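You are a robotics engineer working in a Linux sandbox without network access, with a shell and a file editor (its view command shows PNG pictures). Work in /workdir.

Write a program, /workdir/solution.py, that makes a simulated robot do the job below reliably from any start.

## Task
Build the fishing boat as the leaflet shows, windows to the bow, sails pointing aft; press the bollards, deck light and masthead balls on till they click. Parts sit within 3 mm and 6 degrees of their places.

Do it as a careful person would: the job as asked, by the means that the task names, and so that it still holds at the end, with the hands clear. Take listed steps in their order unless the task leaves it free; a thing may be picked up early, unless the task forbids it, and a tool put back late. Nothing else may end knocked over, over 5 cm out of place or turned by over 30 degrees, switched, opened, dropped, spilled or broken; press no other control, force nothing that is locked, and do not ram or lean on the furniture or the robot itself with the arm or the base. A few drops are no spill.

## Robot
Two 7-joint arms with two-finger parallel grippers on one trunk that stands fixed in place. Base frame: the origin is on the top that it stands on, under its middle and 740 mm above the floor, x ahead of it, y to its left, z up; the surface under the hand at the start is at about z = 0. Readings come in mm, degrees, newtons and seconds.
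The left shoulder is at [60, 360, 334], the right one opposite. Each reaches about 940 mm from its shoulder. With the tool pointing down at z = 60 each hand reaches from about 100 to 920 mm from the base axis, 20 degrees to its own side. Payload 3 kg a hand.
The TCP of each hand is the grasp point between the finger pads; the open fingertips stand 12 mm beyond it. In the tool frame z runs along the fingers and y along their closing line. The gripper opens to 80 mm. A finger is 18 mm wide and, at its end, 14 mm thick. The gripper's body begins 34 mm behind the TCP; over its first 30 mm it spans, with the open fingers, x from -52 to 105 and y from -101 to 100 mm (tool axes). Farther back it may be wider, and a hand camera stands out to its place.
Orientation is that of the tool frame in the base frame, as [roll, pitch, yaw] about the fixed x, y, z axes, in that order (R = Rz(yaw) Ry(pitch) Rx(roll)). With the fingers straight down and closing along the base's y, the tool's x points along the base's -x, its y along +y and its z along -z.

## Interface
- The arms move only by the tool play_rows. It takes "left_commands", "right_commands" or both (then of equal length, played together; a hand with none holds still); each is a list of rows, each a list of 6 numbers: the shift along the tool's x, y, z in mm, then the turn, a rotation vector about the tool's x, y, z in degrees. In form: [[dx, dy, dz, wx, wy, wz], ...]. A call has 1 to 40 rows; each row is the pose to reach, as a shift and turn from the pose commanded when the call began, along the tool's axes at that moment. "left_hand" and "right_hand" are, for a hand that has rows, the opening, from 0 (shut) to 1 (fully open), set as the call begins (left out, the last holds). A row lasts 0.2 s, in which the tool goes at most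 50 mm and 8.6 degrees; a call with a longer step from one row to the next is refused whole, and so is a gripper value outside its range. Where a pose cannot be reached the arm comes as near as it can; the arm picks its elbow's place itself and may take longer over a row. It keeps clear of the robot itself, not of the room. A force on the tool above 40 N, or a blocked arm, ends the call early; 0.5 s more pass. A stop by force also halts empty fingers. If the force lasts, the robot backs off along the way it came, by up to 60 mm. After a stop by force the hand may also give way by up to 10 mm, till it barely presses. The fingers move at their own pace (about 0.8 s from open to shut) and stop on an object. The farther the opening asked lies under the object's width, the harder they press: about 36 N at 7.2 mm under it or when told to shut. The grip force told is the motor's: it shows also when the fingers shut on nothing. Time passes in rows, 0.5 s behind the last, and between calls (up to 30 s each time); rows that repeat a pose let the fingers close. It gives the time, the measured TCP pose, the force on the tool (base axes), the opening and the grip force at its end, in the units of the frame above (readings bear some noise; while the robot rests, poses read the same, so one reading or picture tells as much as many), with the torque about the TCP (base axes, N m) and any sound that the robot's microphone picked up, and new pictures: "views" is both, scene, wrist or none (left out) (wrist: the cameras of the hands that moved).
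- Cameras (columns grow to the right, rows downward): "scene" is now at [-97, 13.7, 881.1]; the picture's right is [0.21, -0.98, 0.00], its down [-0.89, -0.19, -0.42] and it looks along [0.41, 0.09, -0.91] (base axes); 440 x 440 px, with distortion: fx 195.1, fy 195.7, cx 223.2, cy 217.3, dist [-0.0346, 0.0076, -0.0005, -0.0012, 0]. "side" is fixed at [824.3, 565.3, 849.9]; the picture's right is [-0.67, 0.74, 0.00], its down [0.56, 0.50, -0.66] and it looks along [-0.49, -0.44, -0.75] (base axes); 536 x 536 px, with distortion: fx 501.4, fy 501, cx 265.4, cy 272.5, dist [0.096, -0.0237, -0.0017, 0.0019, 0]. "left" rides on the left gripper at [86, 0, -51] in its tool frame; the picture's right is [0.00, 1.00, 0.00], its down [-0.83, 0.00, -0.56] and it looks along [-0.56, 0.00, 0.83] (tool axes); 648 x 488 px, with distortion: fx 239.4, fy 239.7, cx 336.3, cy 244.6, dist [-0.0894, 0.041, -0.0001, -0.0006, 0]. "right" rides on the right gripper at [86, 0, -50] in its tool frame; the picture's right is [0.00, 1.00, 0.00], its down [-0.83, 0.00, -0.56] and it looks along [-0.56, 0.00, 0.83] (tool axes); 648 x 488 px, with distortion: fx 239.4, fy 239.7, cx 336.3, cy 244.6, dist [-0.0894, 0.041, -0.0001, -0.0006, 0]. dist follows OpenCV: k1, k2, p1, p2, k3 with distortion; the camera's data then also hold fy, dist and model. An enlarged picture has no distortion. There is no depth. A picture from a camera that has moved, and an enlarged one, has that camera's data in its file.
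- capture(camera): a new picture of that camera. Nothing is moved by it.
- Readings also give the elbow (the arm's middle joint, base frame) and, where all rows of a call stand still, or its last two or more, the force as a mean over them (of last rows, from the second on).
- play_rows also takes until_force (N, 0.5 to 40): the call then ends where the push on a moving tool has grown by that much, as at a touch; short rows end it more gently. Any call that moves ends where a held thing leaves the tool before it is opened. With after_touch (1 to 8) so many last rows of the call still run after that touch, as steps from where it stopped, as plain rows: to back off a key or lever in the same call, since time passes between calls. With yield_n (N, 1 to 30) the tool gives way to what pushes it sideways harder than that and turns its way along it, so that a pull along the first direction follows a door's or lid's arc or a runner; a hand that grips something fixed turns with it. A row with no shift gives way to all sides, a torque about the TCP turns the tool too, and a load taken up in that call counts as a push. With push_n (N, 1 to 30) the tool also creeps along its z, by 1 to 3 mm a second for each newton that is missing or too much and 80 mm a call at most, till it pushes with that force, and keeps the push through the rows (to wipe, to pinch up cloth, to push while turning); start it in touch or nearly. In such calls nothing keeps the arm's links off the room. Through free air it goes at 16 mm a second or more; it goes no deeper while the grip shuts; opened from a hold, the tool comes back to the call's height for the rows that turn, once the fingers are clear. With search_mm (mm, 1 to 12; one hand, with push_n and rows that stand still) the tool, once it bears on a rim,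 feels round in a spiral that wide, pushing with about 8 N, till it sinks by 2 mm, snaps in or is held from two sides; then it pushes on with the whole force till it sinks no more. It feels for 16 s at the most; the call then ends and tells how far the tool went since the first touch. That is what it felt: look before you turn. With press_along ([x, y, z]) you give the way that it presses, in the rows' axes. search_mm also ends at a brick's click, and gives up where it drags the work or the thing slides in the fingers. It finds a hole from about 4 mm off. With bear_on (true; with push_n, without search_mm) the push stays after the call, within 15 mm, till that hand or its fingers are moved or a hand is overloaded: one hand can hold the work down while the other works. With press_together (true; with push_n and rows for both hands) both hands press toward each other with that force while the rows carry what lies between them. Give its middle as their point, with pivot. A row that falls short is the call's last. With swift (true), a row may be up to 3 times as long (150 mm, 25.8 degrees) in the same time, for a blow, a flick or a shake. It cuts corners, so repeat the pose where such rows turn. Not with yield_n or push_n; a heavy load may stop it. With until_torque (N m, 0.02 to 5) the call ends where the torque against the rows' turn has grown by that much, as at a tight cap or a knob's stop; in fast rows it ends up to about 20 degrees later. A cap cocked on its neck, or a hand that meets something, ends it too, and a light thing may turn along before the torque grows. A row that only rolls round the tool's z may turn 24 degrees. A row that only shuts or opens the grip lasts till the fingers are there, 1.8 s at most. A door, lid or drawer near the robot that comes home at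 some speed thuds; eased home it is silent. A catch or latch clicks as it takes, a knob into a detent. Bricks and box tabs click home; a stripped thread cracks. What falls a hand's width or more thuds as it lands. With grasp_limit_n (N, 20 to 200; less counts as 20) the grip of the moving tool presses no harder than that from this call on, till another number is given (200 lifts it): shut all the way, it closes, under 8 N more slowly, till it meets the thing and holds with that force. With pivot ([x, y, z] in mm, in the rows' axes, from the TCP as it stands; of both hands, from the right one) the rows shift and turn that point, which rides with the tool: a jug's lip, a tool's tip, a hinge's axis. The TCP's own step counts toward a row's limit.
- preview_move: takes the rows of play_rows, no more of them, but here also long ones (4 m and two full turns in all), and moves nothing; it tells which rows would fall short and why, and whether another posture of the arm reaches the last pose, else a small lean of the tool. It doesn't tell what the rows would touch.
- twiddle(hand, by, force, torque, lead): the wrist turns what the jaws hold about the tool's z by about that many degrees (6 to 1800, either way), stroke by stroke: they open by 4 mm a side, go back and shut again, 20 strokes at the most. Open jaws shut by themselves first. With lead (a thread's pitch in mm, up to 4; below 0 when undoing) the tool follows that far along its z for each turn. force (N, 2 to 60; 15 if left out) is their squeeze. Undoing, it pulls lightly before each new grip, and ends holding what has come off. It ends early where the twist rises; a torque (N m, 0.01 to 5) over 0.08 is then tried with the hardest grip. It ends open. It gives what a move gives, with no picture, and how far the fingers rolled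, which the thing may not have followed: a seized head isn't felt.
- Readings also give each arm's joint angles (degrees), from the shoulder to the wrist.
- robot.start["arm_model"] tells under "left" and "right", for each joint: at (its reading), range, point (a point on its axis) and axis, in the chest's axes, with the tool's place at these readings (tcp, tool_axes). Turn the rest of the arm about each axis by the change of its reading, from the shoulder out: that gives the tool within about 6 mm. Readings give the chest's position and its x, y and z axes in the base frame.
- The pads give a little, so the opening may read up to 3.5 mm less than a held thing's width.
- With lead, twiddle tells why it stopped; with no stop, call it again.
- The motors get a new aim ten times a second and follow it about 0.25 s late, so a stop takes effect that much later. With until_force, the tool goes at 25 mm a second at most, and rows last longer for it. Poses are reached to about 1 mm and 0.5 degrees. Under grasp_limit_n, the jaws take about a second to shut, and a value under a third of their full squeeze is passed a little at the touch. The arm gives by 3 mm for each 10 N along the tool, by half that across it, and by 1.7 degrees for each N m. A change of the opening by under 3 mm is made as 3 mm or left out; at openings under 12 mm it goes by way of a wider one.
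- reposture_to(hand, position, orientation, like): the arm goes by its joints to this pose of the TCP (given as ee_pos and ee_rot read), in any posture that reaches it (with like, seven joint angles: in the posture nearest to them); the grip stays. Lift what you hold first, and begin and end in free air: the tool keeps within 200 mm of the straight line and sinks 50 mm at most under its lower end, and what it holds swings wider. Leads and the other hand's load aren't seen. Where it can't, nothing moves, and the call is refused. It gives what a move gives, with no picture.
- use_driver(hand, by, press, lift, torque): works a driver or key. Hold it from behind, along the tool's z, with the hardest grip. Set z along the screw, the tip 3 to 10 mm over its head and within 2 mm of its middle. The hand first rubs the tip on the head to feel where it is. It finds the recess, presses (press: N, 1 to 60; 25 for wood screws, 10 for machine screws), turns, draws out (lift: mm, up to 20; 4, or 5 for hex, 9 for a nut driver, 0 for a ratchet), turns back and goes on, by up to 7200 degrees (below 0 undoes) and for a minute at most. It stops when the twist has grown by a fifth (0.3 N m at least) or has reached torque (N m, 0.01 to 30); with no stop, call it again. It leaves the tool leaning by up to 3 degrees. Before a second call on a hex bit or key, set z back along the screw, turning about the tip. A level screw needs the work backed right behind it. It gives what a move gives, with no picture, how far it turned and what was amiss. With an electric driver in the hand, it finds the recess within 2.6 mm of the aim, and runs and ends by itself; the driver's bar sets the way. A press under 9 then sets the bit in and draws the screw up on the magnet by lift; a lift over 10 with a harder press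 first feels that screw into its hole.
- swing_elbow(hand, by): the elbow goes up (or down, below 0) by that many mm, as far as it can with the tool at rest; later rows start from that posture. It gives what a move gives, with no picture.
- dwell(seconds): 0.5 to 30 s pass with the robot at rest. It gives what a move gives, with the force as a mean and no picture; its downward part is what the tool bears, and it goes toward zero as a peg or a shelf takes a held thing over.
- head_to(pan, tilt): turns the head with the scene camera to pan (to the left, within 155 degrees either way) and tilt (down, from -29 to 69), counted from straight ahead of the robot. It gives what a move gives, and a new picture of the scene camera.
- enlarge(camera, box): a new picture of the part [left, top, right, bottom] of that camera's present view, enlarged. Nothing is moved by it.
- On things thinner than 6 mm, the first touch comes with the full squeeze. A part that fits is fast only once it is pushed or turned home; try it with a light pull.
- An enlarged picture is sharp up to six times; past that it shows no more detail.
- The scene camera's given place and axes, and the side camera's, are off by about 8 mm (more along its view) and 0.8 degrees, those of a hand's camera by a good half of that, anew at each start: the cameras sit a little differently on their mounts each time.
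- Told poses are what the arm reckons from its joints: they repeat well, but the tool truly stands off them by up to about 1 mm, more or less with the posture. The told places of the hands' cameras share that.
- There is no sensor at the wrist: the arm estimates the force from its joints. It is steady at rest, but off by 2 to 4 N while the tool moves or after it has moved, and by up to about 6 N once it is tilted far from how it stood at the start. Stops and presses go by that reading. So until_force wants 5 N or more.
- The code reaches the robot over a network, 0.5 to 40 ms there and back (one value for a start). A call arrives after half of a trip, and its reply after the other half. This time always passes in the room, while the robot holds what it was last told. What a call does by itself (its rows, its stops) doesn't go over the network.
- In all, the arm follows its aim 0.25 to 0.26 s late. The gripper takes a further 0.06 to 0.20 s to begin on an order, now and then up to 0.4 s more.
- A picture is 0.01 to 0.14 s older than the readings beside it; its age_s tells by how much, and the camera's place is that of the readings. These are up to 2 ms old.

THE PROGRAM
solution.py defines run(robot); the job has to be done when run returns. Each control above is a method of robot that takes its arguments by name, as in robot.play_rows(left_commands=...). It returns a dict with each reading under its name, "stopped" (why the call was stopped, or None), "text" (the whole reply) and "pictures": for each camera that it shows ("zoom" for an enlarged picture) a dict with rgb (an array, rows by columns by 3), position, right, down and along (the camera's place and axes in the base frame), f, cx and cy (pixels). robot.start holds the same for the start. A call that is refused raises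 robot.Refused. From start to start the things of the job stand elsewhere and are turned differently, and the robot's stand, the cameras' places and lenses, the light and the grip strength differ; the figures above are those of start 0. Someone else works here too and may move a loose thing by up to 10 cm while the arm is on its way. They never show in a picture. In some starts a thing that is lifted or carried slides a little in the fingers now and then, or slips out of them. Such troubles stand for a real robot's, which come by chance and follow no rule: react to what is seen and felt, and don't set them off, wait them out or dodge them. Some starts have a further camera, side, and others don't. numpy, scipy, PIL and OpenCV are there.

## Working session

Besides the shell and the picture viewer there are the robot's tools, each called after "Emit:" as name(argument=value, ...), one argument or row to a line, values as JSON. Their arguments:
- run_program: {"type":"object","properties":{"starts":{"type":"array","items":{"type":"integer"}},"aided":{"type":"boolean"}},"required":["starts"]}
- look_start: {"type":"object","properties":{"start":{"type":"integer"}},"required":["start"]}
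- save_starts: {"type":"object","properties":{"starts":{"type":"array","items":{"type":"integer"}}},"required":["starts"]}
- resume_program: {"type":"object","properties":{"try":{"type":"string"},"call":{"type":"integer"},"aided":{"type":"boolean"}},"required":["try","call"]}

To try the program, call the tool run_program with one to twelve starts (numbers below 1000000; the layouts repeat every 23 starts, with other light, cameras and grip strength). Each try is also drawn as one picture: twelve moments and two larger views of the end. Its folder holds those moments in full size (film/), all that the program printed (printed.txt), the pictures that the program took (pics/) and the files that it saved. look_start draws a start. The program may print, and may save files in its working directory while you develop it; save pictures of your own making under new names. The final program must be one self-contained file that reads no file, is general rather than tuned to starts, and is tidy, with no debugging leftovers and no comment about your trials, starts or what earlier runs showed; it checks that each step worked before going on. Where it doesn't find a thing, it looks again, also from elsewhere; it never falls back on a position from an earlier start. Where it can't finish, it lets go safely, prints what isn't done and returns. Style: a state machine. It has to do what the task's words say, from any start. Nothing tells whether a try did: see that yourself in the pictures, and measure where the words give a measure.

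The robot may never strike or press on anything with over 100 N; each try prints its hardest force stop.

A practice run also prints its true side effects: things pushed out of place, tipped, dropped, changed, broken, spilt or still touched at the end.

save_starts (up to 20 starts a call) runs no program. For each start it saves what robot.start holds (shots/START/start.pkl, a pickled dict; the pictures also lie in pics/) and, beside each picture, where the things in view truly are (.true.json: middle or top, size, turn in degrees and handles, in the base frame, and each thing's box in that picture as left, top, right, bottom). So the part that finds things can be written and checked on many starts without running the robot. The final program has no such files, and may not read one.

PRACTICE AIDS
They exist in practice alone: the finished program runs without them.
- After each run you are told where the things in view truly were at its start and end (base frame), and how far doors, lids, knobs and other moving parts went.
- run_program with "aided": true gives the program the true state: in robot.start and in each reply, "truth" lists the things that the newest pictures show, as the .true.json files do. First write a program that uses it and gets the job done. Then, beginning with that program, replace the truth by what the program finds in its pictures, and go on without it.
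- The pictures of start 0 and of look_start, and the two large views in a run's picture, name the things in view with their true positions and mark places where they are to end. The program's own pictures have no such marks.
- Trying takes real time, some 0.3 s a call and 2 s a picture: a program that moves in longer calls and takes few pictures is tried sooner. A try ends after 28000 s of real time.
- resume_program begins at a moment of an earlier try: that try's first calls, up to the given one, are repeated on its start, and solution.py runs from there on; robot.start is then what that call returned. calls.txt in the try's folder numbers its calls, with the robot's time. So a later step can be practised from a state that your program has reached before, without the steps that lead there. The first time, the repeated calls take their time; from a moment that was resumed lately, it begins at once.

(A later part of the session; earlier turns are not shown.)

```bash
cd /workdir && cat > dev/x9.py <<'EOF'
OPT['stop']=None
def _lr(b):
    W=b.world; W.unknown=140.0; P=b.planner; out=[]
    base=np.array([60.,-360,0])
    for h in list(b.hands.values())[::-1]:
        o=b.hands[W.other(h.arm)]
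        for tilt,cam in ((57,0),(26,180)):
            def pose(phi,r,z,tilt,y=0):
                way=np.array([math.cos(math.radians(phi)),math.sin(math.radians(phi)),0])
                return tool_pose(base+r*way+z*UP,phi+cam,tilt if not cam else -tilt)@frame([0,y,0])
            try: hh=b.go_best(lambda arm,idle:P.reach(arm,pose(27,190,200,tilt)[None],np.zeros(1),0,idle=idle),[h])
            except Trouble as e: say('BLOCKED',e); continue
            if not hh: say('NO REACH',h.name,tilt); continue
            say('AT',h.name,tilt,h.pose.round(2).tolist(),W.postures[h.arm])
            for op in (0,80):
                h.release(op)
                todo=[(27,t,z,y) for t,z in (((40,14),(50,15),(57,22),(57,35),(57,60),(75,22),(75,35),(75,50),(75,80),(75,120)) if not cam else ((10,14),(20,14),(26,14),(40,50))) for y in ((0,) if op==0 else (27,-27,47))]
                if not cam and op==0: todo+=[(phi,62,z,0) for phi in (0,14,45,60) for z in (22,50)]
                for phi,t,z,y in todo:
                    rs=np.arange(160,84,-2.)
                    rows=[np.r_[w[:3,3],spin_of(w)].tolist() for w in (inverse(h.pose)@pose(phi,r,z,t,y) for r in [190,*rs])]
                    try: r=REC.preview_move(**{h.name+'_commands':rows})
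                    except REC.Refused as e: r=dict(text=str(e))
                    out.append((h.name,cam,op,phi,t,z,y,r['text']))
    pickle.dump(out,open('prev.pkl','wb'))
    return State.DONE
Builder.look_round=_lr
EOF
python3 build.py dev/tail.py dev/x9.py
```

```text
(no output)
```

Emit:
run_program(
  starts=[22],
  aided=true,
)

```text
start 22: the program ran to its end; ended at 39 s after 148 calls; force stops 0; side effects: none; picture: runs/033_start22/film.png
truly, at the start (base frame, mm): boat hull middle [170.0, -77.0, 68.0], turned -74.0 degrees; deckhouse middle [252.0, -377.0, 13.0], turned 10.0 degrees; wheelhouse middle [102.0, -562.0, 16.0], turned -66.0 degrees; cabin roof middle [422.0, -417.0, 8.0], turned -26.0 degrees; red side lamp middle [307.0, -107.0, 9.0], turned 53.0 degrees; green side lamp middle [379.0, 32.0, 9.0], turned 27.0 degrees; smokestack middle [314.0, -500.0, 23.0], turned -139.0 degrees; teal fish load middle [461.0, -294.0, 12.0], turned -94.0 degrees; orange fish load middle [531.0, -365.0, 12.0], turned 147.0 degrees; winch drum middle [367.0, -12.0, 11.0], turned 152.0 degrees; mast middle [456.0, 174.0, 82.0], turned -94.0 degrees; orange sail middle [389.0, 214.0, 54.0], turned -94.0 degrees; mast middle [466.0, 323.0, 82.0], turned -94.0 degrees; white sail middle [396.0, 318.0, 48.0], turned -94.0 degrees; deck light middle [235.0, -533.0, 8.0], turned 133.0 degrees; bollard middle [396.0, -116.0, 9.0], turned -80.0 degrees
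truly, at the end (base frame, mm): boat hull middle [170.0, -77.0, 68.0], turned -74.0 degrees; deckhouse middle [252.0, -377.0, 13.0], turned 10.0 degrees; wheelhouse middle [102.0, -562.0, 16.0], turned -66.0 degrees; cabin roof middle [422.0, -417.0, 8.0], turned -26.0 degrees; red side lamp middle [307.0, -107.0, 9.0], turned 53.0 degrees; green side lamp middle [379.0, 32.0, 9.0], turned 27.0 degrees; smokestack middle [314.0, -500.0, 23.0], turned -139.0 degrees; teal fish load middle [461.0, -294.0, 12.0], turned -94.0 degrees; orange fish load middle [531.0, -365.0, 12.0], turned 147.0 degrees; winch drum middle [367.0, -12.0, 11.0], turned 152.0 degrees; mast middle [456.0, 174.0, 82.0], turned -94.0 degrees; orange sail middle [389.0, 214.0, 54.0], turned -94.0 degrees; mast middle [466.0, 323.0, 82.0], turned -94.0 degrees; white sail middle [396.0, 318.0, 48.0], turned -94.0 degrees; deck light middle [235.0, -533.0, 8.0], turned 133.0 degrees; bollard middle [396.0, -116.0, 9.0], turned -80.0 degrees
left 19 real 64 | 0
```

```bash
cd /workdir && grep -E "AT|NO REACH|BLOCK" runs/033_start22/log.txt | cut -c1-60; python3 - <<'EOF'
import pickle,re
o=pickle.load(open('runs/033_start22/prev.pkl','rb'))
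print(o[0][-1][:500])
EOF
```

```text
[4] AT left 57 [[-0.48, -0.46, -0.75, 229.5], [-0.25, 0.89, 
[56] AT left 26 [[0.8, 0.46, -0.39, 229.2], [0.41, -0.89, -0
[76] AT right 57 [[-0.49, -0.45, -0.75, 229.1], [-0.25, 0.89
[130] AT right 26 [[0.8, 0.45, -0.39, 229.4], [0.41, -0.89, 
left hand would fall short: row 11, 12, 13, 14, 15, 16, 17, 18, 19, 20, 21, 22, 23, 24, 25, 26, 27, 28, 29, 30, 31, 32, 33, 34, 35, 36, 37, 38, 39 (row 11: the arm would meet the robot's body; short by 5.0 mm and 0.0 degrees; no clear posture reaches the last pose from here)
```

```bash
cd /workdir && cat > dev/m5.py <<'EOF'
exec(open('/workdir/dev/p2.py').read().split("def routes")[0])
import re
b=load('30_22'); W=b.world
def nm(s): return 'finger' if s['jaw'] else 'cam' if s['at'][0]>80 else 'brk' if s['at'][0]>30 else 'conn' if s['at'][0]<-30 else 'palmlow' if s['radius']==8 else 'palm' if s['at'][2]>-100 else 'flange'
o=pickle.load(open('runs/033_start22/prev.pkl','rb')); base=np.array([60.,-360,0]); D={}
for h,cam,op,phi,t,z,y,text in o:
    m=re.search(r'\(row (\d+): ([^;]*); short by ([\d.]+)',text)
    D.setdefault((cam,op,phi,t,z,y),[]).append(None if not m else 160-2*(int(m[1])-2)+float(m[3]))
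for (cam,op,phi,t,z,y),rs in D.items():
    r=min(x for x in rs if x) if any(rs) else 84
    way=np.array([math.cos(math.radians(phi)),math.sin(math.radians(phi)),0])
    T=tool_pose(base+r*way+z*UP,phi+cam,t if not cam else -t)@frame([0,y,0])
    x_,y_,z_=hand_centres(T[None],np.array([op]))[0].T
    g=np.min([np.sqrt((x_-rx)**2+(y_-ry)**2+(z_-np.clip(z_,lo,hi))**2)-rad-HAND['radius']-HAND['berth'] for rx,ry,rad,lo,hi in W.body],0)
    cl={}
    for s,v in zip(HAND,g): cl[nm(s)]=min(cl.get(nm(s),99),v)
    _print(cam,op,phi,'t',t,'z',z,'y',y,rs,' '.join('%s %.1f'%kv for kv in sorted(cl.items(),key=lambda kv:kv[1])[:2]))
EOF
python3 dev/m5.py
```

```text
0 0 27 t 40 z 14 y 0 [147.0, 146.0] cam -0.3 finger 28.9
0 0 27 t 50 z 15 y 0 [129.0, 129.0] cam 1.7 finger 11.3
0 0 27 t 57 z 22 y 0 [116.0, 116.0] finger -3.3 cam 2.6
0 0 27 t 57 z 35 y 0 [120.0, 120.0] finger -1.3 cam 5.8
0 0 27 t 57 z 60 y 0 [120.0, 120.0] finger -1.8 cam 8.4
0 0 27 t 75 z 22 y 0 [103.0, 102.0] finger -17.1 cam 19.2
0 0 27 t 75 z 35 y 0 [120.0, 119.0] finger -2.0 cam 36.7
0 0 27 t 75 z 50 y 0 [120.0, 119.0] finger -2.2 cam 37.0
0 0 27 t 75 z 80 y 0 [120.0, 119.0] finger -2.1 cam 42.0
0 0 27 t 75 z 120 y 0 [119.0, 119.0] finger 5.8 palmlow 48.0
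0 0 0 t 62 z 22 y 0 [195.0, 104.0] finger -15.2 cam -0.4
0 0 0 t 62 z 50 y 0 [188.0, 117.0] finger -4.7 cam 12.6
0 0 14 t 62 z 22 y 0 [106.0, 105.0] finger -14.2 cam 0.6
0 0 14 t 62 z 50 y 0 [119.0, 119.0] finger -2.7 cam 14.6
0 0 45 t 62 z 22 y 0 [107.0, 107.0] finger -12.3 cam 2.6
0 0 45 t 62 z 50 y 0 [121.0, 121.0] finger -0.7 cam 16.6
0 0 60 t 62 z 22 y 0 [107.0, 106.0] finger -13.2 cam 1.6
0 0 60 t 62 z 50 y 0 [120.0, 120.0] finger -1.7 cam 15.6
0 80 27 t 40 z 14 y 27 [146.0, 145.0] cam 0.9 finger 28.8
0 80 27 t 40 z 14 y -27 [145.0, 144.0] cam -0.0 finger 27.8
0 80 27 t 40 z 14 y 47 [141.0, 141.0] cam 2.7 finger 24.0
0 80 27 t 50 z 15 y 27 [128.0, 128.0] cam 2.9 finger 11.4
0 80 27 t 50 z 15 y -27 [127.0, 127.0] cam 1.9 finger 10.4
0 80 27 t 50 z 15 y 47 [123.0, 123.0] cam 3.7 finger 5.6
0 80 27 t 57 z 22 y 27 [115.0, 115.0] finger -3.1 cam 3.8
0 80 27 t 57 z 22 y -27 [114.0, 114.0] finger -4.1 cam 2.8
0 80 27 t 57 z 22 y 47 [110.0, 110.0] finger -9.1 cam 4.7
0 80 27 t 57 z 35 y 27 [119.0, 119.0] finger -1.2 cam 7.0
0 80 27 t 57 z 35 y -27 [119.0, 120.0] finger -1.2 cam 7.0
0 80 27 t 57 z 35 y 47 [120.0, 120.0] finger -1.3 cam 13.3
0 80 27 t 57 z 60 y 27 [119.0, 118.0] finger -2.6 cam 8.6
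0 80 27 t 57 z 60 y -27 [119.0, 119.0] finger -1.6 cam 9.5
0 80 27 t 57 z 60 y 47 [120.0, 120.0] finger -1.7 cam 15.7
0 80 27 t 75 z 22 y 27 [101.0, 101.0] finger -16.8 cam 20.1
0 80 27 t 75 z 22 y -27 [102.0, 102.0] finger -15.8 cam 21.1
0 80 27 t 75 z 22 y 47 [103.0, 103.0] finger -16.1 palmlow 25.0
0 80 27 t 75 z 35 y 27 [118.0, 118.0] finger -1.9 cam 37.5
0 80 27 t 75 z 35 y -27 [118.0, 118.0] finger -1.9 cam 37.5
0 80 27 t 75 z 35 y 47 [119.0, 119.0] finger -2.0 palmlow 41.0
0 80 27 t 75 z 50 y 27 [118.0, 118.0] finger -2.1 cam 37.7
0 80 27 t 75 z 50 y -27 [118.0, 118.0] finger -2.1 cam 37.7
0 80 27 t 75 z 50 y 47 [119.0, 119.0] finger -2.2 palmlow 41.0
0 80 27 t 75 z 80 y 27 [118.0, 117.0] finger -2.9 palmlow 40.6
0 80 27 t 75 z 80 y -27 [119.0, 118.0] finger -1.9 palmlow 41.6
0 80 27 t 75 z 80 y 47 [119.0, 119.0] finger -2.0 palmlow 42.6
0 80 27 t 75 z 120 y 27 [118.0, 118.0] finger 5.9 palmlow 47.0
0 80 27 t 75 z 120 y -27 [118.0, 118.0] finger 5.9 palmlow 47.0
0 80 27 t 75 z 120 y 47 [119.0, 119.0] finger 5.8 palmlow 48.0
180 0 27 t 10 z 14 y 0 [148.0, 297.0] conn -5.0 flange 24.6
180 0 27 t 20 z 14 y 0 [138.0, 290.0] conn -2.9 finger 23.6
180 0 27 t 26 z 14 y 0 [131.0, 162.0] conn -2.8 finger 16.0
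180 0 27 t 40 z 50 y 0 [119.0, 120.0] finger -2.3 conn 6.7
180 80 27 t 10 z 14 y 27 [147.0, 300.0] conn -2.9 flange 25.8
180 80 27 t 10 z 14 y -27 [147.0, 297.0] conn -2.9 flange 25.8
180 80 27 t 10 z 14 y 47 [142.0, 303.0] conn -2.6 palm 22.6
180 80 27 t 20 z 14 y 27 [137.0, 291.0] conn -2.1 finger 23.6
180 80 27 t 20 z 14 y -27 [137.0, 290.0] conn -2.1 finger 23.6
180 80 27 t 20 z 14 y 47 [131.0, 270.0] conn -3.2 finger 16.9
180 80 27 t 26 z 14 y 27 [130.0, 166.0] conn -2.6 finger 16.1
180 80 27 t 26 z 14 y -27 [131.0, 153.0] conn -1.6 finger 17.0
180 80 27 t 26 z 14 y 47 [125.0, 168.0] conn -2.7 finger 10.3
180 80 27 t 40 z 50 y 27 [118.0, 125.0] finger -2.2 conn 6.9
180 80 27 t 40 z 50 y -27 [118.0, 118.0] finger -2.2 conn 6.9
180 80 27 t 40 z 50 y 47 [119.0, 129.0] finger -2.3 conn 12.1
```

```bash
cd /workdir && cp -r src bak/src_15shove && rm -r src && cp -r bak/src_14 src && cat > /tmp/e3.py <<'EOF'
import sys; sys.path.insert(0,'dev')
from ed import *
sub('f_world.py','[(0, 0, 74, 78, 78), (-50','[(0, 0, 71.5, 0, 120), (-50')
sub('f_world.py','''            room = np.minimum(room, apart - spheres["radius"] - spheres["berth"])
''','''            room = np.minimum(room, np.maximum(apart - spheres["berth"], BODY_FOOT - z) - spheres["radius"])
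''')
sub('f_world.py','''LEVERS = np''','''BODY_FOOT = 28.0                                        # the robot keeps its berth from itself above this height
LEVERS = np''')
sub('e_arm.py','(6, (87, -4, -55), (87, 4, -55), 21, 4, 26)','(6, (87, -4, -55), (87, 4, -55), 21, 4, 24)')
sub('a_geometry.py','(UP - lean * poses[..., :3, 2] * [1, 1, 0])','(UP - np.asarray(lean)[..., None] * poses[..., :3, 2] * [1, 1, 0])')
sub('g_plan.py','''ROUGH_LEAN = 0.35       # in a cramped place, a tilted hand comes down aslant
''','')
sub('g_plan.py','''    options: rows of (tilt, height, offset, roll, skew, shift). With the last three, the fingers push the part into
    line as they shut. A rough pick may pinch a round part a little off its middle.
''','''    options: rows of (tilt, height, offset, lean, roll, skew, shift). With a lean, the hand comes down aslant; with the
    last three, the fingers push the part into line as they shut. A rough pick may pinch a round part off its middle.
''')
sub('g_plan.py','tilt, height, offset, roll, skew, shift = options.T','tilt, height, offset, lean, roll, skew, shift = options.T')
sub('g_plan.py','flaw == 0, ROUGH_LEAN * rough','flaw == 0, lean')
sub('g_plan.py','+ np.abs(shift) / 6 + spinning / 2)','+ np.abs(shift) / 6 + spinning / 2 + lean)')
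sub('g_plan.py','''        found = np.concatenate([
            picks(part.kind, like, side, yaw, grid(TILTS, side.holds, span(0.3 * side.length - 4, 8), [0], [0], [0]))
''','''        found = np.concatenate([
            picks(part.kind, like, side, yaw, grid(TILTS, side.holds, span(0.3 * side.length - 4, 8), *[[0]] * 4))
''')
sub('g_plan.py','''[(-36, low - 5, -length / 2 - 9, -16, -42, -28),
                               (66, high + 8, length / 2 + 9, 16, 42, 28)]''','''[(-36, low - 5, -length / 2 - 9, 0, -16, -42, -28),
                               (66, high + 8, length / 2 + 9, 1.4, 16, 42, 28)]''')
sub('g_plan.py','''            options[:, 3:] *= random.random((len(options), 3)) < 0.5
''','''            options[:, 3] *= random.random(len(options))
            options[:, 4:] *= random.random((len(options), 3)) < 0.5
''')
sub('g_plan.py','lean=ROUGH_LEAN)','lean=tried["lean"])')
sub('g_plan.py','lean=group["lean"][0])','lean=group["lean"])')
between('g_plan.py','        heights, openings = (np.broadcast_to','    def hand_costs','''        heights, openings, lean = (np.broadcast_to(value, len(poses)) for value in (heights, openings, lean))
        room = np.full(len(poses), enough)
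        for share in np.linspace(0, 1, 1 + math.ceil(heights.max(initial=0) / 13)) ** 1.4:
            alive = np.flatnonzero(room > -LEEWAY)
            centres = hand_centres(raised(poses[alive], share * heights[alive], lean[alive]), openings[alive])
            found = self.world.room(centres, HAND, skip, enough)
            counts = (found < 0) | (share * heights[alive] > 10) | (heights[alive] == 0)
            room[alive] = np.where(counts, np.minimum(room[alive], found), room[alive])
        return room

''')
sub('g_plan.py','''        heights = np.broadcast_to(heights, len(poses))
        usable''','''        heights, lean = (np.broadcast_to(value, len(poses)) for value in (heights, lean))
        usable''')
sub('g_plan.py','''                    ahead = arm.follow(at, raised(poses[index[some]], share * heights[index[some]], lean))
''','''                    ahead = arm.follow(at, raised(poses, share * heights, lean)[index[some]])
''')
sub('d_kit.py','widths=(15,), holds=(10,), grippable=(0, 11), clicks=True)','widths=(15,), holds=(10,), grippable=(0, 12), clicks=True)')
EOF
python3 /tmp/e3.py; sed -i 's/lean=ROUGH_LEAN/lean=T.hold["lean"]/' dev/k3.py; sed -i "s/'tool z',/'lean %.2f'%T.hold['lean'],T.hold['tool'][:3,3],'tool z',/" dev/k3.py; python3 dev/k3.py 30_22 "fore masthead ball"; python3 dev/k3.py 30_15 "fore masthead ball"
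```

```text
Traceback (most recent call last):
  File "/workdir/dev/k3.py", line 8, in <module>
    t0=time.time(); T=P.transfer(part,P.free_spots(part,bare),P.rough_picks(part))
                                                              ~~~~~~~~~~~~~^^^^^^
  File "/workdir/dev/_all.py", line 1442, in rough_picks
    options = random.uniform(*bounds, (30 * parents, 6))
  File "numpy/random/_generator.pyx", line 1112, in numpy.random._generator.Generator.uniform
  File "numpy/random/_common.pyx", line 619, in numpy.random._common.cont
  File "numpy/random/_common.pyx", line 536, in numpy.random._common.cont_broadcast_2
  File "../numpy/__init__.cython-30.pxd", line 783, in numpy.PyArray_MultiIterNew3
ValueError: shape mismatch: objects cannot be broadcast to a single shape.  Mismatch is between arg 0 with shape (360, 6) and arg 1 with shape (7,).
Traceback (most recent call last):
  File "/workdir/dev/k3.py", line 8, in <module>
    t0=time.time(); T=P.transfer(part,P.free_spots(part,bare),P.rough_picks(part))
                                                              ~~~~~~~~~~~~~^^^^^^
  File "/workdir/dev/_all.py", line 1442, in rough_picks
    options = random.uniform(*bounds, (30 * parents, 6))
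  File "numpy/random/_generator.pyx", line 1112, in numpy.random._generator.Generator.uniform
  File "numpy/random/_common.pyx", line 619, in numpy.random._common.cont
  File "numpy/random/_common.pyx", line 536, in numpy.random._common.cont_broadcast_2
  File "../numpy/__init__.cython-30.pxd", line 783, in numpy.PyArray_MultiIterNew3
ValueError: shape mismatch: objects cannot be broadcast to a single shape.  Mismatch is between arg 0 with shape (360, 6) and arg 1 with shape (7,).
```

```bash
cd /workdir && sed -i 's/(30 \* parents, 6))/(30 * parents, 7))/' src/g_plan.py; python3 dev/k3.py 30_22 "fore masthead ball"; python3 dev/k3.py 30_15 "fore masthead ball"
```

```text
as is NONE 5s
gone ASIDE fore masthead ball left cost 32.1 (pick 28.0 place 3.3) w15/80 grip [-7.5  0.  15.1][4, 26, 5, 11, 0, -9] tilt 51 slant 51/51 q [59. 55.  6. 74. 39. 81. 46.] -> [63. 47.  5. 86.  3. 97 2s
   hand room [2.4] lean 1.10 [ 167.2 -285.2   15.1] tool z [-0.78, 0.01, -0.63] y [0.02, 1.0, 0.0]
turn+15 NONE 2s
turn+25 ASIDE fore masthead ball right cost 37.1 (pick 33.5 place 3.6) w15/80 grip [ 2.3  0.  18.5][1, -28, 2, -5, 0, 2] tilt 54 slant 54/54 q [ 30.   5.  -1. 162.  -9.  67.  -4.] -> [ 49.  40.  -3. 2s
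   hand room [-1.1] lean 0.78 [ 178.8 -329.9   18.5] tool z [-0.63, -0.51, -0.59] y [-0.64, 0.77, 0.02]
as is NONE 3s
gone ASIDE fore masthead ball left cost 18.3 (pick 15.1 place 3.2) w15/31 grip [-3.3 -0.  16. ][0, 2, 0, 2, 0, -2] tilt 52 slant 52/52 q [ 41.   3.   7. 164.  -9.  64.  -2.] -> [ 30.  19.   4. 13 4s
   hand room [7.] lean 0.55 [163.8 285.9  16. ] tool z [-0.43, 0.66, -0.62] y [0.84, 0.54, 0.0]
turn+15 NONE 2s
turn+25 NONE 2s
```

```bash
cd /workdir && cat > dev/m6.py <<'EOF'
exec(open('/workdir/dev/p2.py').read().split("def routes")[0])
b=load(A[0]); W=b.world; P=b.planner; part=next(p for s,p in W.parts.items() if A[1] in s.name); bare=b.scout.cells[b.scout.bare]
others={o:(frame(-1000*UP),None) for o in W.parts.values() if o is not part}
H=W.hull.pose; skin=HULL.shape.surface(8)
poses=[shifted(H,s)@frame(yaw=y) for s in circle(40,0,count=12) for y in (0,-20,20)]
poses=[p for p in poses if W.clearance(carry(p,skin),10,[W.hull]).min()>8]
poses.sort(key=lambda p:-np.linalg.norm(carry(p,skin)-part.pose[:3,3],axis=1).min())
with W.supposing(others):
    for pose in poses[:12]:
        with W.supposing({W.hull:(pose,None)}):
            t0=time.time(); T=P.transfer(part,P.free_spots(part,bare),P.rough_picks(part))
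            _print((pose-H)[:2,3],round(yaw_of(inverse(H)@pose)),'d %.0f'%np.linalg.norm(carry(pose,skin)-part.pose[:3,3],axis=1).min(),tr(T)[25:135],T and (P.hand_room(T.hold['tool'][None],APPROACH,T.hold['opening'],lean=T.hold["lean"]),'lean %.2f'%T.hold['lean']),'%.0fs'%(time.time()-t0))
EOF
python3 dev/m6.py 30_22 "fore masthead"; python3 dev/m6.py 30_15 "fore masthead"
```

```text
[ 0. 40.] 20 d 153 right cost 32.4 (pick 28.8 place 3.5) w15/78 grip [ 5.2  0.  17.8][4, -24, 5, -13, 0, 7] tilt 53 slant 53/53 q (array([-0.]), 'lean 0.95') 4s
[20.  34.6] 0 d 120 right cost 39.4 (pick 35.9 place 3.4) w15/80 grip [ 2.6  0.  17.8][-3, -24, -4, 7, 0, -9] tilt 53 slant 53/53  (array([-1.6]), 'lean 0.77') 3s
[34.6 20. ] 0 d 117  None 3s
[ 0. 40.] 0 d 112 right cost 39.1 (pick 36.0 place 3.1) w15/79 grip [ 5.   0.  16.9][0, -26, 0, -2, 0, -1] tilt 52 slant 52/52 q (array([-1.6]), 'lean 0.56') 2s
[ 34.6 -20. ] 20 d 112 right cost 40.2 (pick 36.6 place 3.6) w15/80 grip [ 4.1  0.  18.2][-1, -28, -1, 1, 0, -4] tilt 54 slant 54/54  (array([-1.7]), 'lean 0.85') 2s
[40.  0.] 0 d 106  None 2s
[-20.   34.6] 0 d 99 right cost 48.4 (pick 46.0 place 2.3) w15/80 grip [ 7.7  0.  15.9][-6, -22, -7, 16, 0, -16] tilt 47 slant 47/4 (array([-1.9]), 'lean 0.69') 2s
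[ 0. 40.] -20 d 91 right cost 32.3 (pick 29.1 place 3.1) w15/70 grip [-7.9  0.  15.6][3, 20, 4, 11, 0, -8] tilt 52 slant 52/52 q  (array([2.9]), 'lean 1.12') 2s
[ 34.6 -20. ] 0 d 88  None 2s
[-20.   34.6] -20 d 87 left cost 32.2 (pick 28.0 place 3.4) w15/80 grip [-7.5  0.  15.1][4, 26, 5, 11, 0, -9] tilt 51 slant 51/51 q [ (array([2.4]), 'lean 1.10') 3s
[20.  34.6] -20 d 87 right cost 40.3 (pick 37.0 place 3.2) w15/67 grip [-6.5  0.  15.6][1, 20, 1, 2, 0, -3] tilt 52 slant 52/52 q [ (array([-2.2]), 'lean 1.22') 2s
[-34.6  20. ] -20 d 78 right cost 28.4 (pick 25.2 place 3.1) w15/80 grip [ 5.7  0.  18.6][-2, -25, -3, 7, 0, -6] tilt 54 slant 54/54  (array([7.1]), 'lean 1.03') 3s
[ 34.6 -20. ] -20 d 168 left cost 19.3 (pick 15.1 place 4.2) w15/31 grip [-3.3 -0.  16. ][0, 2, 0, 2, 0, -2] tilt 52 slant 52/52 q [ 4 (array([7.]), 'lean 0.55') 7s
[ 20.  -34.6] -20 d 164 left cost 19.7 (pick 15.5 place 4.2) w15/28 grip [-3.4 -0.  16.1][0, 1, 0, 0, 0, -1] tilt 52 slant 52/52 q [ 2 (array([7.7]), 'lean 0.50') 6s
[40.  0.] -20 d 164 left cost 19.2 (pick 15.1 place 4.1) w15/31 grip [-3.3 -0.  16. ][0, 2, 0, 2, 0, -2] tilt 52 slant 52/52 q [ 4 (array([7.]), 'lean 0.55') 6s
[  0. -40.] -20 d 152 right cost 19.3 (pick 15.2 place 3.4) w15/32 grip [-3.6 -0.  16.8][0, -2, 0, -5, 0, 2] tilt 53 slant 53/53 q [ (array([7.6]), 'lean 0.36') 5s
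[34.6 20. ] -20 d 149 right cost 19.5 (pick 16.2 place 2.7) w15/63 grip [-2.8 -0.  15.2][0, -18, 0, 0, 0, 0] tilt 49 slant 49/49 q [ (array([6.2]), 'lean 0.51') 6s
[-20.  -34.6] -20 d 133 right cost 20.6 (pick 19.3 place 0.6) w15/80 grip [ 0.8  0.  15.6][0, -28, 0, -1, 0, 1] tilt 38 slant 38/38 q  (array([0.]), 'lean 0.62') 4s
[20.  34.6] -20 d 129 right cost 21.5 (pick 16.6 place 4.2) w15/65 grip [-1.8 -0.  15.3][1, -19, 0, 1, 0, 2] tilt 26 slant 26/26 q [ (array([0.2]), 'lean 0.26') 4s
[ 34.6 -20. ] 0 d 123 right cost 21.0 (pick 16.3 place 4.1) w15/73 grip [-2.2 -0.  15.4][0, -23, 0, 0, 0, 0] tilt 26 slant 26/26 q [ (array([2.1]), 'lean 0.37') 3s
[40.  0.] 0 d 123 right cost 21.8 (pick 17.4 place 3.8) w15/71 grip [-5.6 -0.  15.3][0, -22, 0, 0, 0, 0] tilt 24 slant 24/24 q [ (array([2.7]), 'lean 0.02') 3s
[ 20.  -34.6] 0 d 114 right cost 22.6 (pick 18.2 place 3.9) w15/60 grip [-5.6 -0.  15.4][1, -15, -1, 2, 0, 5] tilt 25 slant 25/25 q  (array([1.1]), 'lean 0.06') 3s
[-34.6 -20. ] -20 d 112 right cost 23.5 (pick 21.6 place 1.4) w15/76 grip [-3.2 -0.  18.1][0, -24, 0, -2, 0, -2] tilt 44 slant 44/44 q (array([3.8]), 'lean 0.27') 3s
[34.6 20. ] 0 d 112 right cost 23.8 (pick 19.9 place 3.3) w15/75 grip [-1.4 -0.  15.3][1, -23, -1, 1, 0, 3] tilt 22 slant 22/22 q  (array([-0.6]), 'lean 0.16') 3s
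```

```bash
cd /workdir && sed -i 's/(0, 0, 71.5, 0, 120)/(0, 0, 72.5, 0, 120)/' src/f_world.py && cat > dev/m7.py <<'EOF'
exec(open('/workdir/dev/p2.py').read().split("def routes")[0])
def rough(self,part,seed,gens,de,sc0,dec,kids=10,cull=False):
    random, found = np.random.default_rng(seed), [np.zeros(0, PICK)]
    sides = level_sides(part); lead=np.full(gens,np.inf)
    for like, side, yaw in sides:
        length, (low, high) = side.length, side.heights
        bounds = np.array([(-36, low - 5, -length / 2 - 9, 0, -16, -42, -28),(66, high + 8, length / 2 + 9, 1.4, 16, 42, 28)])
        parents = max(12, 200 // len(sides))
        options = random.uniform(*bounds, (30 * parents, 7))
        options[:, 3] *= random.random(len(options))
        options[:, 4:] *= random.random((len(options), 3)) < 0.5
        for g,scatter in enumerate(sc0 * dec ** np.arange(gens)):
            tried = picks(part.kind, like, side, yaw, options, rough=True)
            room = self.hand_room(tried["tool"], APPROACH, tried["opening"], lean=tried["lean"])
            tried["cost"] += crowding(room)
            found.append(tried[tried["sound"] & (room > -LEEWAY)])
            best=options[np.argsort(tried["cost"])[:parents]]
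            options = np.repeat(best, kids, 0)
            change = random.normal(0, scatter, options.shape) * (random.random(options.shape) < 0.5)* np.ptp(bounds, axis=0)
            if de: change+=de*(random.permutation(options)-random.permutation(options))*random.random((len(options),1)); change[::kids]=0
            options = np.clip(options + change , *bounds)
    found = np.concatenate(found)
    return found['cost'].min(initial=99)
cases=[]
for n,name,gone in (('30_22','fore masthead',1),('30_3','deck light',0),('31_61','fore masthead',0)):
    b=load(n); W=b.world; part=next(p for s,p in W.parts.items() if name in s.name)
    for o in W.parts.values():
        if o is not part and o.parent is None: o.put(frame(-1000*UP))
    if gone: W.hull.put(shifted(W.hull.pose,[0,40,0])@frame(yaw=20))
    cases.append((b.planner,part))
for cfg in [(7,0,.08,.8),(12,0,.08,.85),(7,.9,.05,.8),(12,.9,.05,.8),(12,.9,.08,.8,6),(18,.9,.06,.85,5)]:
    t0=time.time(); _print(cfg,[np.array([rough(P,p,s,*cfg) for s in range(3)]) for P,p in cases],'%.0fs'%(time.time()-t0),flush=True)
EOF
python3 dev/m7.py
```

```text
(7, 0, 0.08, 0.8) [array([24. , 20.3, 25. ]), array([7.8, 8. , 7.9]), array([14.5, 14.6, 15.4])] 21s
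(12, 0, 0.08, 0.85) [array([21.4, 18.4, 19.5]), array([7.7, 7.8, 7.7]), array([13.1, 13.7, 14.3])] 39s
(7, 0.9, 0.05, 0.8) [array([21.1, 25.9, 20.2]), array([7.8, 8. , 7.9]), array([13.8, 14.6, 14.4])] 25s
(12, 0.9, 0.05, 0.8) [array([19. , 20.7, 20.4]), array([7.7, 7.7, 7.7]), array([13.5, 13. , 13.3])] 43s
(12, 0.9, 0.08, 0.8, 6) [array([20.1, 24. , 21.2]), array([7.7, 7.9, 7.7]), array([14.2, 14.7, 14.5])] 33s
(18, 0.9, 0.06, 0.85, 5) [array([20.3, 18.9, 19.5]), array([7.7, 7.7, 7.7]), array([14. , 13.3, 13.4])] 41s
```

```bash
cd /workdir && cat > /tmp/e4.py <<'EOF'
import sys; sys.path.insert(0,'dev')
from ed import *
sub('g_plan.py','0.08 * 0.8 ** np.arange(7)','0.08 * 0.85 ** np.arange(12)')
sub('g_plan.py','HULL_SLIDE = 40.0       # how far the hull is moved where it shuts a part in\n','HULL_SLIDE, HULL_TURN = 40.0, 20.0      # how far the hull is moved and turned where it shuts a part in\n')
between('g_plan.py','    def hull_slide(self, part, bare):',None,'''    def alone(self, part):
        """The world without the other parts."""
        return self.world.supposing({other: (frame(-1000 * UP), None)
                                     for other in self.world.parts.values() if other is not part})

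    def stuck(self, todo, step, bare):
        """Whether a step can't be done even by setting its part aside while no other part is in the way."""
        with self.ahead(todo, step):
            if self.fitting(step):
                return False
        with self.alone(self.world.parts[step]):
            return not self.staging(todo, step, bare)

    def better_berth(self, todo, part, bare):
        """A pose near by for the hull in which it leaves most room round a part, and no step is stuck; or None."""
        world, hull, skin = self.world, self.world.hull, HULL.shape.surface(8)
        found = []
        for shift, turn in itertools.product(circle(HULL_SLIDE, 0, count=12), (0, HULL_TURN, -HULL_TURN)):
            way = [shifted(hull.pose, share * shift) @ frame(yaw=share * turn) for share in (0.5, 1)]
            if all(world.clearance(carry(pose, skin), 10, world.riders(hull)).min() > 8 for pose in way):
                with self.alone(part), world.supposing({hull: (way[-1], None)}):
                    found.append((self.cost_aside(part, bare) + abs(turn) / 20, way[-1]))
        for cost, pose in sorted(found, key=lambda option: option[0])[:6]:
            with world.supposing({hull: (pose, None)}):
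                if cost < np.inf and not any(self.stuck(todo, step, bare) for step in todo):
                    return pose
        return None
''')
between('j_builder.py','    def survey(self):','    def next_transfer(self):','''    def survey(self):
        """Finds the parts that the growing boat would box in, and whether the hull shuts one of them in already."""
        planner, parts, bare = self.planner, self.world.parts, self.scout.cells[self.scout.bare]
        steps = [step for step in self.todo if planner.boxed_in(self.todo, step, bare)]
        self.cramped = {parts[step]: 4 for step in steps}
        for step in steps if self.berth is None else ():
            if planner.stuck(self.todo, step, bare):
                self.berth = planner.better_berth(self.todo, parts[step], bare)
                return State.PLAN if self.berth is None else State.MAKE_ROOM
        return State.PLAN

    def make_room(self):
        """Slides the hull a little over the table, holding it by the rim of its hold."""
        hull, berth = self.world.hull, self.berth
        planned, self.cramped, self.berth = hull.pose, None, None
        hand = self.go_best(self.planner.rim_grip)
        if hand:
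            hand.release(RIM_OPENING)
            if not self.scout.scan(hand):
                return State.LOOK_ROUND
            hand.dive()
            if not hand.glide(hull.pose @ inverse(planned) @ raised(hand.pose, -APPROACH), 5, until_force=10):
                raise Blocked("the fingers didn't get round the rim of the hold")
            hand.play(STANDSTILL, 0)
            grip = inverse(hull.pose) @ hand.pose
            hand.glide(berth @ grip, 2, until_force=20)
            moved = hand.pose @ inverse(grip)
            hull.put(frame(moved[:3, 3] * [1, 1, 0], yaw_of(moved)))
            hull.evidence, self.unconfirmed = 0.0, [hull]
            hand.release(RIM_OPENING)
            hand.withdraw()
        self.berth = berth
        return State.SEARCH

''')
sub('j_builder.py','''        self.slide = None           # the shift of the hull that makes room for one of them; it is made only once''',
'''        self.berth = None           # where the hull goes to make room for one of them; it is moved only once''')
EOF
python3 /tmp/e4.py; sed -i "s/_print(n,'SLIDE',b.slide,/_print(n,'SLIDE',pp(W.hull.pose),pp(b.berth),/; s/W.hull.put(shifted(W.hull.pose,b.slide))/W.hull.put(b.berth)/" dev/p2.py; (timeout 570 python3 dev/p2.py 30_22 > /tmp/a.txt 2>&1 &  timeout 570 python3 dev/p2.py 30_15 > /tmp/b.txt 2>&1; wait); cat /tmp/a.txt /tmp/b.txt | cut -c1-220
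```

```text
30_22 cramped ['fore masthead ball'] 167s
30_22 SLIDE (169.81 -75.57 0.00 | yaw -74.1 lean 0.0) (169.81 -35.57 0.00 | yaw -74.1 lean 0.0) [None, np.float64(5.7)]
30_22 cramped ['mast collar'] 211s
30_22 winch drum     ASIDE mast collar right cost 6.8 (pick 5.9 place 0.9) w19/32 grip [-0.8 -0.  16. ][0, 0, 0, -4, 0, 1] tilt 4 slant 6/4 8.5s 1 1 1 0.1s
30_22 fore masthead  ASIDE fore masthead ball right cost 35.5 (pick 32.5 place 3.1) w15/80 grip [ 6.2  0.  17.5][-3, -26, -4, 6, 0, -8] tilt 52 slant 52/52 3.4s 1 3 1 0.6s
30_22 total 255s
30_15 cramped ['fore masthead ball'] 262s
30_15 SLIDE (268.14 94.02 -0.00 | yaw -96.6 lean 0.0) (288.14 59.38 0.00 | yaw -116.6 lean 0.0) [np.float64(2.4), np.float64(6.4)]
30_15 cramped [] 332s
30_15 deckhouse      ASIDE deckhouse left cost 12.0 (pick 10.5 place 0.1) w54/74 grip [48.7  0.  22.8][0, 2, 0, 6, 1, 12] tilt 7 slant 8/7 10.4s 1 1 1 0.1s
30_15 deck light     ASIDE deck light left cost 20.7 (pick 7.5 place 11.9) w16/28 grip [-7.4  0.   9.1][0, 0, 0, 0, 0, 0] tilt 119 slant 29/29 15.4s 1 1 2 0.4s
30_15 fore masthead  ASIDE fore masthead ball right cost 20.3 (pick 17.2 place 2.5) w15/53 grip [ 2.7  0.  15.3][0, -13, 0, -1, 0, 0] tilt 48 slant 48/48 9.3s 1 2 3 0.3s
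30_15 total 383s
```

```bash
cd /workdir && sed -n '/^class Sight/,/^def sweep/p' src/c_vision.py; cat dev/k1.py; sed -n 1,60p dev/ev.py
```

```text
class Sight:
    """The visible edge points of a shape in one view. `relative` is the shape's pose in the camera's axes."""

    def __init__(self, view, shape, relative, limit=1200):
        eye = inverse(relative)[:3, 3]
        chosen = shape.outline(eye)
        seen = carry(relative, shape.points[chosen])
        chosen = chosen[(seen[:, 2] > 20) & view.within(view.pixels(seen), 4)]
        chosen = chosen[::1 + len(chosen) // limit]
        chosen = chosen[~shape.hides(eye, shape.points[chosen])]
        placed = carry(view.pose @ relative, shape.points[chosen])
        self.view = view
        self.chosen = chosen[~screened(view.eye, placed, view.robot + view.screens, 0.4)]
        self.points = shape.points[self.chosen]
        self.pixels = self.at(relative)
        along = unit(view.pixels(carry(relative, self.points + 0.1 * shape.tangents[self.chosen])) - self.pixels)
        self.normals = along[:, ::-1] * [1, -1]

    def at(self, relative):
        return self.view.pixels(carry(relative, self.points))

    def edges(self, width):
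        """For each point: how far along its normal the best edge lies, and how clear that edge is (0 to 1)."""
        offsets = span(width + 1, 0.5)
        probes = self.pixels[:, None] + offsets[:, None] * self.normals[:, None]
        strength = self.view.contrast(probes, self.normals, 1.0)
        left, mid, right = strength[:, :-2], strength[:, 1:-1], strength[:, 2:]
        clear = mid ** 2 / (mid ** 2 + FAINT_EDGE ** 2) * ((mid > left) & (mid >= right))
        best = np.argmax(clear * np.sqrt(np.sqrt(mid)) * np.exp(-(offsets[1:-1] / width) ** 2), 1)
        left, mid, right, clear = (a[np.arange(len(best)), best] for a in (left, mid, right, clear))
        between = np.clip(0.25 * (left - right) / np.minimum(left - 2 * mid + right, -1e-9), -0.5, 0.5)
        return offsets[1:-1][best] + between, clear


def sweep(view, shape, colours, poses, reach, allowed=None):
# k1.py RUNS: yaws of the calibration views; hull errors seen by each hand in measure_seat
exec(open('/workdir/dev/ev.py').read())
import re
for run in runs(*A):
    C={c[0]:c for c in calls_of(run)}; out={'left':[],'right':[]}
    try: L=looks(run)
    except Exception: continue
    for e in L:
        if e['state']=='calibrate' and 'wide' in e['caller'] and 'scan' not in e['caller']:
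            p=C[e['call']][3]['pictures'][e['by']]; out[e['by']].append(round(math.degrees(math.atan2(p['right'][1],p['right'][0]))))
    by={e['call']:e['by'] for e in L}; err={'left':[],'right':[]}
    for l in open(rundir(run)+'/log.txt'):
        m=re.match(r'\[(\d+)\]\s+measure_seat.*hull \((\S+) (\S+) ',l)
        if m:
            n=int(m[1]); t=[t for c in C.values() if c[0]<=n and isinstance(c[3],dict) for t in c[3].get('truth') or [] if t['name']=='boat hull'][-1]
            y=math.radians(t['yaw']); c=np.array(t['centre'][:2])-0.9*np.array([math.cos(y),math.sin(y)])
            err[by[n]].append(np.hypot(float(m[2])-c[0],float(m[3])-c[1]))
    _print(run,*(f"{h[0]}{out[h]} max {max(err[h],default=0):.1f}" for h in out))
# offline access to the looks of a run: looks(RUN) -> events; stage(e) -> (builder, hand, view) as at that look
import sys,io,os,collections; A=sys.argv[1:]; sys.argv=['x']; exec(open('/workdir/dev/replay.py').read().split("if __name__")[0])
LOG=io.StringIO()
class R: n=0; t=0; f=None
REC=R
calls_of=functools.cache(calls_of)
def runs(*specs): return [f'{int(d.split("/")[-1][:3])}_{d.split("start")[-1]}' for s in specs for d in sorted(glob.glob(f'/workdir/runs/{int(s.split("_")[0]):03d}_start{(s+"_*").split("_")[1]}'))]
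@functools.cache
def looks(run):
    f=open(rundir(run)+'/events.pkl','rb'); out=[]
    while True:
        try: out.append(dict(pickle.load(f),run=run))
        except EOFError: return out
def at(run,call): return next(e for e in looks(run) if e['call']==call)
@functools.cache
def builder(run):
    F=Fake(run); F.by={c[0]:c for c in F.c}; b=Builder(F); b.fake=F; return b
class One:
    Refused=Exception
    def __init__(s,r): s.r=r
    def __getattr__(s,n): return lambda **k:s.r
def stage(e):
    b=builder(e['run']); W=b.world; by=restore(W,e); b.by=by
    for h in b.hands.values():
        d=e['hands'][h.name]; h.correction,h.mount,h.green=(np.array(d[k]) for k in('correction','mount','green'))
        h.load=by.get(d['load']); h.grip=None if d['grip'] is None else np.array(d['grip']); W.postures[h.arm]=np.array(d['q']); W.openings[h.arm]=e['open'][h.name]
    b.todo=[s for s in STEPS if s.name not in e['done']]; b.scout.tumbled={s.kind for s in STEPS if s.name in e['tumbled']}
    h=next(h for h in b.hands.values() if h.name==e['by']); r=with_pics(e['run'],e['call'],b.fake.by[e['call']][3])
    h.robot=One(r); h.pose=np.eye(4)
    v=_look(h,*(() if h.name in r['pictures'] else (np.array([0.,0,200]),50))).balance(e['green']); v.call=e['call']
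    return b,h,v
def truth_at(run,call):
    c=[c for c in calls_of(run) if c[0]<=call and isinstance(c[3],dict) and c[3].get('truth')]; return c[-1][3]['truth']
def crop(v,shape,poses,S=300,label='',grow=.62):
    px=v.project(carry(poses[0],shape.corners)); c=(px.min(0)+px.max(0))/2; r=np.ptp(px,axis=0).max()*grow; sc=min(S/2/r,6)
    im=draw(v,[(shape,p) for p in poses],sc)
    im=cv2.getRectSubPix(im,(S,S),tuple((c*sc).tolist())); cv2.putText(im,label,(3,14),0,.45,(255,255,0),1); return im
def sheet(ims,cols,path='/workdir/v/a.png'):
    ims=list(ims)
    while len(ims)%cols: ims.append(0*ims[0])
    cv2.imwrite(path,np.vstack([np.hstack(ims[i:i+cols]) for i in range(0,len(ims),cols)]))
```

```bash
cd /workdir && sed -n '/^def search/,$p' src/c_vision.py; python3 build.py dev/tail.py dev/opt.py; python3 dev/lint.py | tail -5
```

```text
def search(view, shape, poses, shifts, odds=1.0):
    """The pose, out of `poses` each moved by each of `shifts`, whose edges match the picture best.

    odds: by how much to weigh the match of each pose (rows) and shift (columns).
    """
    scores, to_camera = np.zeros((len(poses), len(shifts))), inverse(view.pose)
    for k, pose in enumerate(poses):
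        sight = Sight(view, shape, to_camera @ pose, 400)
        if len(sight.points) >= 10:
            probes = view.pixels(carry(to_camera @ pose, sight.points)[:, None] + shifts @ to_camera[:3, :3].T)
            strength = view.contrast(probes, sight.normals, 2.0)
            scores[k] = (strength / (strength + 3 * FAINT_EDGE)).sum(0) / (len(sight.points) + 10)
    best, shift = np.unravel_index(np.argmax((scores + 1e-6) * odds), scores.shape)
    return shifted(poses[best], shifts[shift]) if scores.any() else poses[len(poses) // 2]


def fit(pairs, relatives, spread, widths=(8, 5, 3, 2, 2), start=None):
    """Adjusts parameters until shapes lie on the pictures' edges.

    pairs: (view, shape); relatives(x): each shape's pose in its camera's axes; spread: how far from zero each
    parameter is expected. Returns the parameters and the share of edge points that were found in place.
    """
    spread = np.asarray(spread, float)
    x = np.zeros(len(spread)) if start is None else np.array(start, float)
    share = 0.0
    for width in widths:
        sights = [Sight(view, shape, relative) for (view, shape), relative in zip(pairs, relatives(x))]
        used = [k for k, sight in enumerate(sights) if len(sight.points)]
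        if sum(len(sight.points) for sight in sights) < 12:
            return x, 0.0
        offset, clear = (np.concatenate(c) for c in zip(*(sights[k].edges(width) for k in used)))

        def moved(y):
            poses = relatives(y)
            return np.concatenate([np.sum((sights[k].at(poses[k]) - sights[k].pixels) * sights[k].normals, 1)
                                   for k in used])

        slope = np.stack([moved(x + step) / 0.01 for step in 0.01 * np.eye(len(x))], 1)
        change = np.zeros(len(x))
        for _ in range(5):
            miss = offset - slope @ change
            weight = 0.05 * clear / (1 + (miss / (0.4 * width)) ** 2) ** 2
            change = np.linalg.solve((slope.T * weight) @ slope + np.diag(spread ** -2),
                                     (slope.T * weight) @ offset - x / spread ** 2)
        x = x + change
        share = float(np.mean((np.abs(offset - slope @ change) < 1.3) * clear))
    return x, share


def refine(views, shape, pose, spread, widths=(8, 5, 3, 2, 2), about=(0, 0, 0)):
    """Fits a shape's pose to the views; spread: shift along, and turn about, the base axes at `about`."""
    pivot = frame(carry(pose, about))

    def moved(x):
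        return pivot @ nudge(x) @ inverse(pivot) @ pose

    x, share = fit([(view, shape) for view in views],
                   lambda y: [inverse(view.pose) @ moved(y) for view in views],
                   np.maximum(spread, 1e-3), widths)
    return moved(x), share

unused top []
src/a_geometry.py 50 122
```

```bash
cd /workdir && cat > /tmp/e5.py <<'EOF'
import sys; sys.path.insert(0,'dev')
from ed import *
sub('a_geometry.py','''    out[..., :3, 3] += np.asarray(heights)[..., None] * (UP - np.asarray(lean)[..., None] * poses[..., :3, 2] * [1, 1, 0])
''','''    way = UP - np.asarray(lean)[..., None] * poses[..., :3, 2] * [1, 1, 0]
    out[..., :3, 3] += np.asarray(heights)[..., None] * way
''')
sub('b_shapes.py','''        self.solids = [*solids, *plain]
''','''        self.makeup, self.solids = (solids, marks, plain), [*solids, *plain]
''')
open('src/d_kit.py','a').write('''

@functools.cache
def boat_shape(steps):
    """The hull with the parts of those steps in their seats."""
    pieces = [(HULL.shape, 0), *((step.kind.shape, step.seat) for step in steps)]
    return Shape(*([points + seat for shape, seat in pieces for points in shape.makeup[k]] for k in range(3)))
''')
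sub('f_world.py','''    def seat(self, step):
''','''    def laden(self, thing):
        """A thing together with the low parts that have been fitted to it: those things, and their joint shape."""
        steps = tuple(step for step, part in self.parts.items() if part.parent is thing and not step.racked)
        return [thing, *(self.parts[step] for step in steps)], boat_shape(steps) if steps else thing.shape

    def seat(self, step):
''')
between('i_scout.py','''        view.screens = self.world.screens([thing])
        points = carry(thing.pose, Sight''','''        evidence = share * len(points)''','''        things, shape = self.world.laden(thing)
        view.screens = self.world.screens(things)
        points = carry(thing.pose, Sight(view, shape, inverse(view.pose) @ thing.pose, 1800).points)
        if len(points) < 100 or np.linalg.eigvalsh(np.cov(points[:, :2].T))[0] < 18 ** 2:
            return None
        before = refine([view], shape, thing.pose, (0.5, 0.5, 0, 0, 0, 0.2), (2, 2))[1]
        shifts = grid(span(14, 2), span(14, 2), [0.0])
        pose = search(view, shape, [thing.pose @ frame(yaw=yaw) for yaw in span(2, 1)], shifts, nearness(shifts, 0.01))
        pose, share = refine([view], shape, pose, ON_TABLE, (4, 3, 2))
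''')
sub('i_scout.py',', 1800).points)',').points)')
sub('c_vision.py','def search(view, shape','''def nearness(shifts, rate):
    """Odds for a search that fall with the length of each shift."""
    return 1 / (1 + rate * np.linalg.norm(shifts, axis=1))


def search(view, shape''')
between('i_scout.py','''        wide.screens = view.screens = world.screens([world.hull])
''','''        if step.on:
''','''        things, boat = world.laden(world.hull)
        wide.screens = view.screens = world.screens(things)
        hull, _ = refine([wide], boat, world.hull.pose, (2, 2, 1, 0.1, 0.1, 1), (3, 2, 2), step.seat)
        shifts = grid(span(5, 0.5), span(5, 0.5), [0.0])
        hull = search(view, boat, [hull], shifts, nearness(shifts, 0.05))
        view.screens = world.screens([world.hull])
        world.hull.put(refine([view], HULL.shape, hull, (0.3, 0.3, 0, 0, 0, 0), (4, 3, 2))[0])
''')
sub('i_scout.py','''        pose = search(view, shape, poses, grid(span(0.8, 0.4), span(0.8, 0.4), [0.0]),
                      1 / (1 + 0.04 * np.linalg.norm(leans, axis=1, keepdims=True)))
''','''        pose = search(view, shape, poses, grid(span(0.8, 0.4), span(0.8, 0.4), [0.0]), nearness(leans, 0.04)[:, None])
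''')
sub('j_builder.py','''            except Trouble as trouble:
                self.trouble''','''            except (Trouble, ArithmeticError, LookupError, ValueError) as trouble:
                self.trouble''')
s=open('dev/tail.py').read()
s=s.replace('''[:110]); raise
''','''[:110]); raise
                except Exception: say('EXC',traceback.format_exc()); NOTES.append(f'[{REC.n}] {name}: EXC '+traceback.format_exc()[-150:]); raise
''')
open('dev/tail.py','w').write(s)
EOF
python3 /tmp/e5.py; grep -n "def measure_seat" -A24 src/i_scout.py; sed -n '/^class Fake/,$p' dev/replay.py
```

```text
456:    def measure_seat(self, hand, step, wide):
457-        """The pose in which the held part will sit, from the hull or from the part that is to carry it."""
458-        world = self.world
459-        view = hand.look(carry(world.hull.pose, np.add(step.seat, step.slide * UP)), 0.6 * step.kind.shape.radius + 20)
460-        things, boat = world.laden(world.hull)
461-        wide.screens = view.screens = world.screens(things)
462-        hull, _ = refine([wide], boat, world.hull.pose, (2, 2, 1, 0.1, 0.1, 1), (3, 2, 2), step.seat)
463-        shifts = grid(span(5, 0.5), span(5, 0.5), [0.0])
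464-        hull = search(view, boat, [hull], shifts, nearness(shifts, 0.05))
465-        view.screens = world.screens([world.hull])
466-        world.hull.put(refine([view], HULL.shape, hull, (0.3, 0.3, 0, 0, 0, 0), (4, 3, 2))[0])
467-        if step.on:
468-            carrier = world.parts[step.on]
469-            carrier.local = frame(step.on.seat, yaw_of(carrier.local))
470-            if step.kind is BALL:
471-                self.measure_lean(view, step.on)
472-            wide.screens = view.screens = world.screens([carrier])
473-            spread = (0.5, 0.5, 0.3, 0.1, 0.1, 2) if carrier.kind.period else (0.2, 0.2, 0.1, 0.7, 0.7, 0)
474-            carrier.put(refine([wide, view], carrier.shape, carrier.pose, spread, (10, 7, 5, 3, 2, 2))[0], world.hull)
475-        return world.seat(step)
476-
477-    def measure_lean(self, view, mast):
478-        """Finds how far its sail's weight has pulled a mast aft, in the play of the socket."""
479-        world, rigging = self.world, next(step for step in STEPS if step.on is mast and step.racked)
480-        bottom, canvas = rigging.seat[2] - mast.seat[2], world.parts[rigging]
class Fake:
    offline=1
    class Refused(Exception): pass
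    def __init__(s,n,upto=10**9):
        s.run=n; s.c=calls_of(n); s.i=0; s.start=with_pics(n,0,s.c[0][3]); s.upto=upto
    def __getattr__(s,name):
        def call(**k):
            s.i+=1
            if s.i>=len(s.c) or s.c[s.i][0]>s.upto: raise End('end of record')
            n,nm,kk,r=s.c[s.i]
            if nm!=name: raise End(f'diverged at {n}: {name} instead of {nm}')
            if isinstance(r,str): raise s.Refused(r)
            return with_pics(s.run,n,r)
        return call
def replay(n,upto=10**9):
    try: run(Fake(n,upto))
    except End as e: print(e)
    return B
if __name__=='__main__': replay(sys.argv[1],*map(int,sys.argv[2:]))
```

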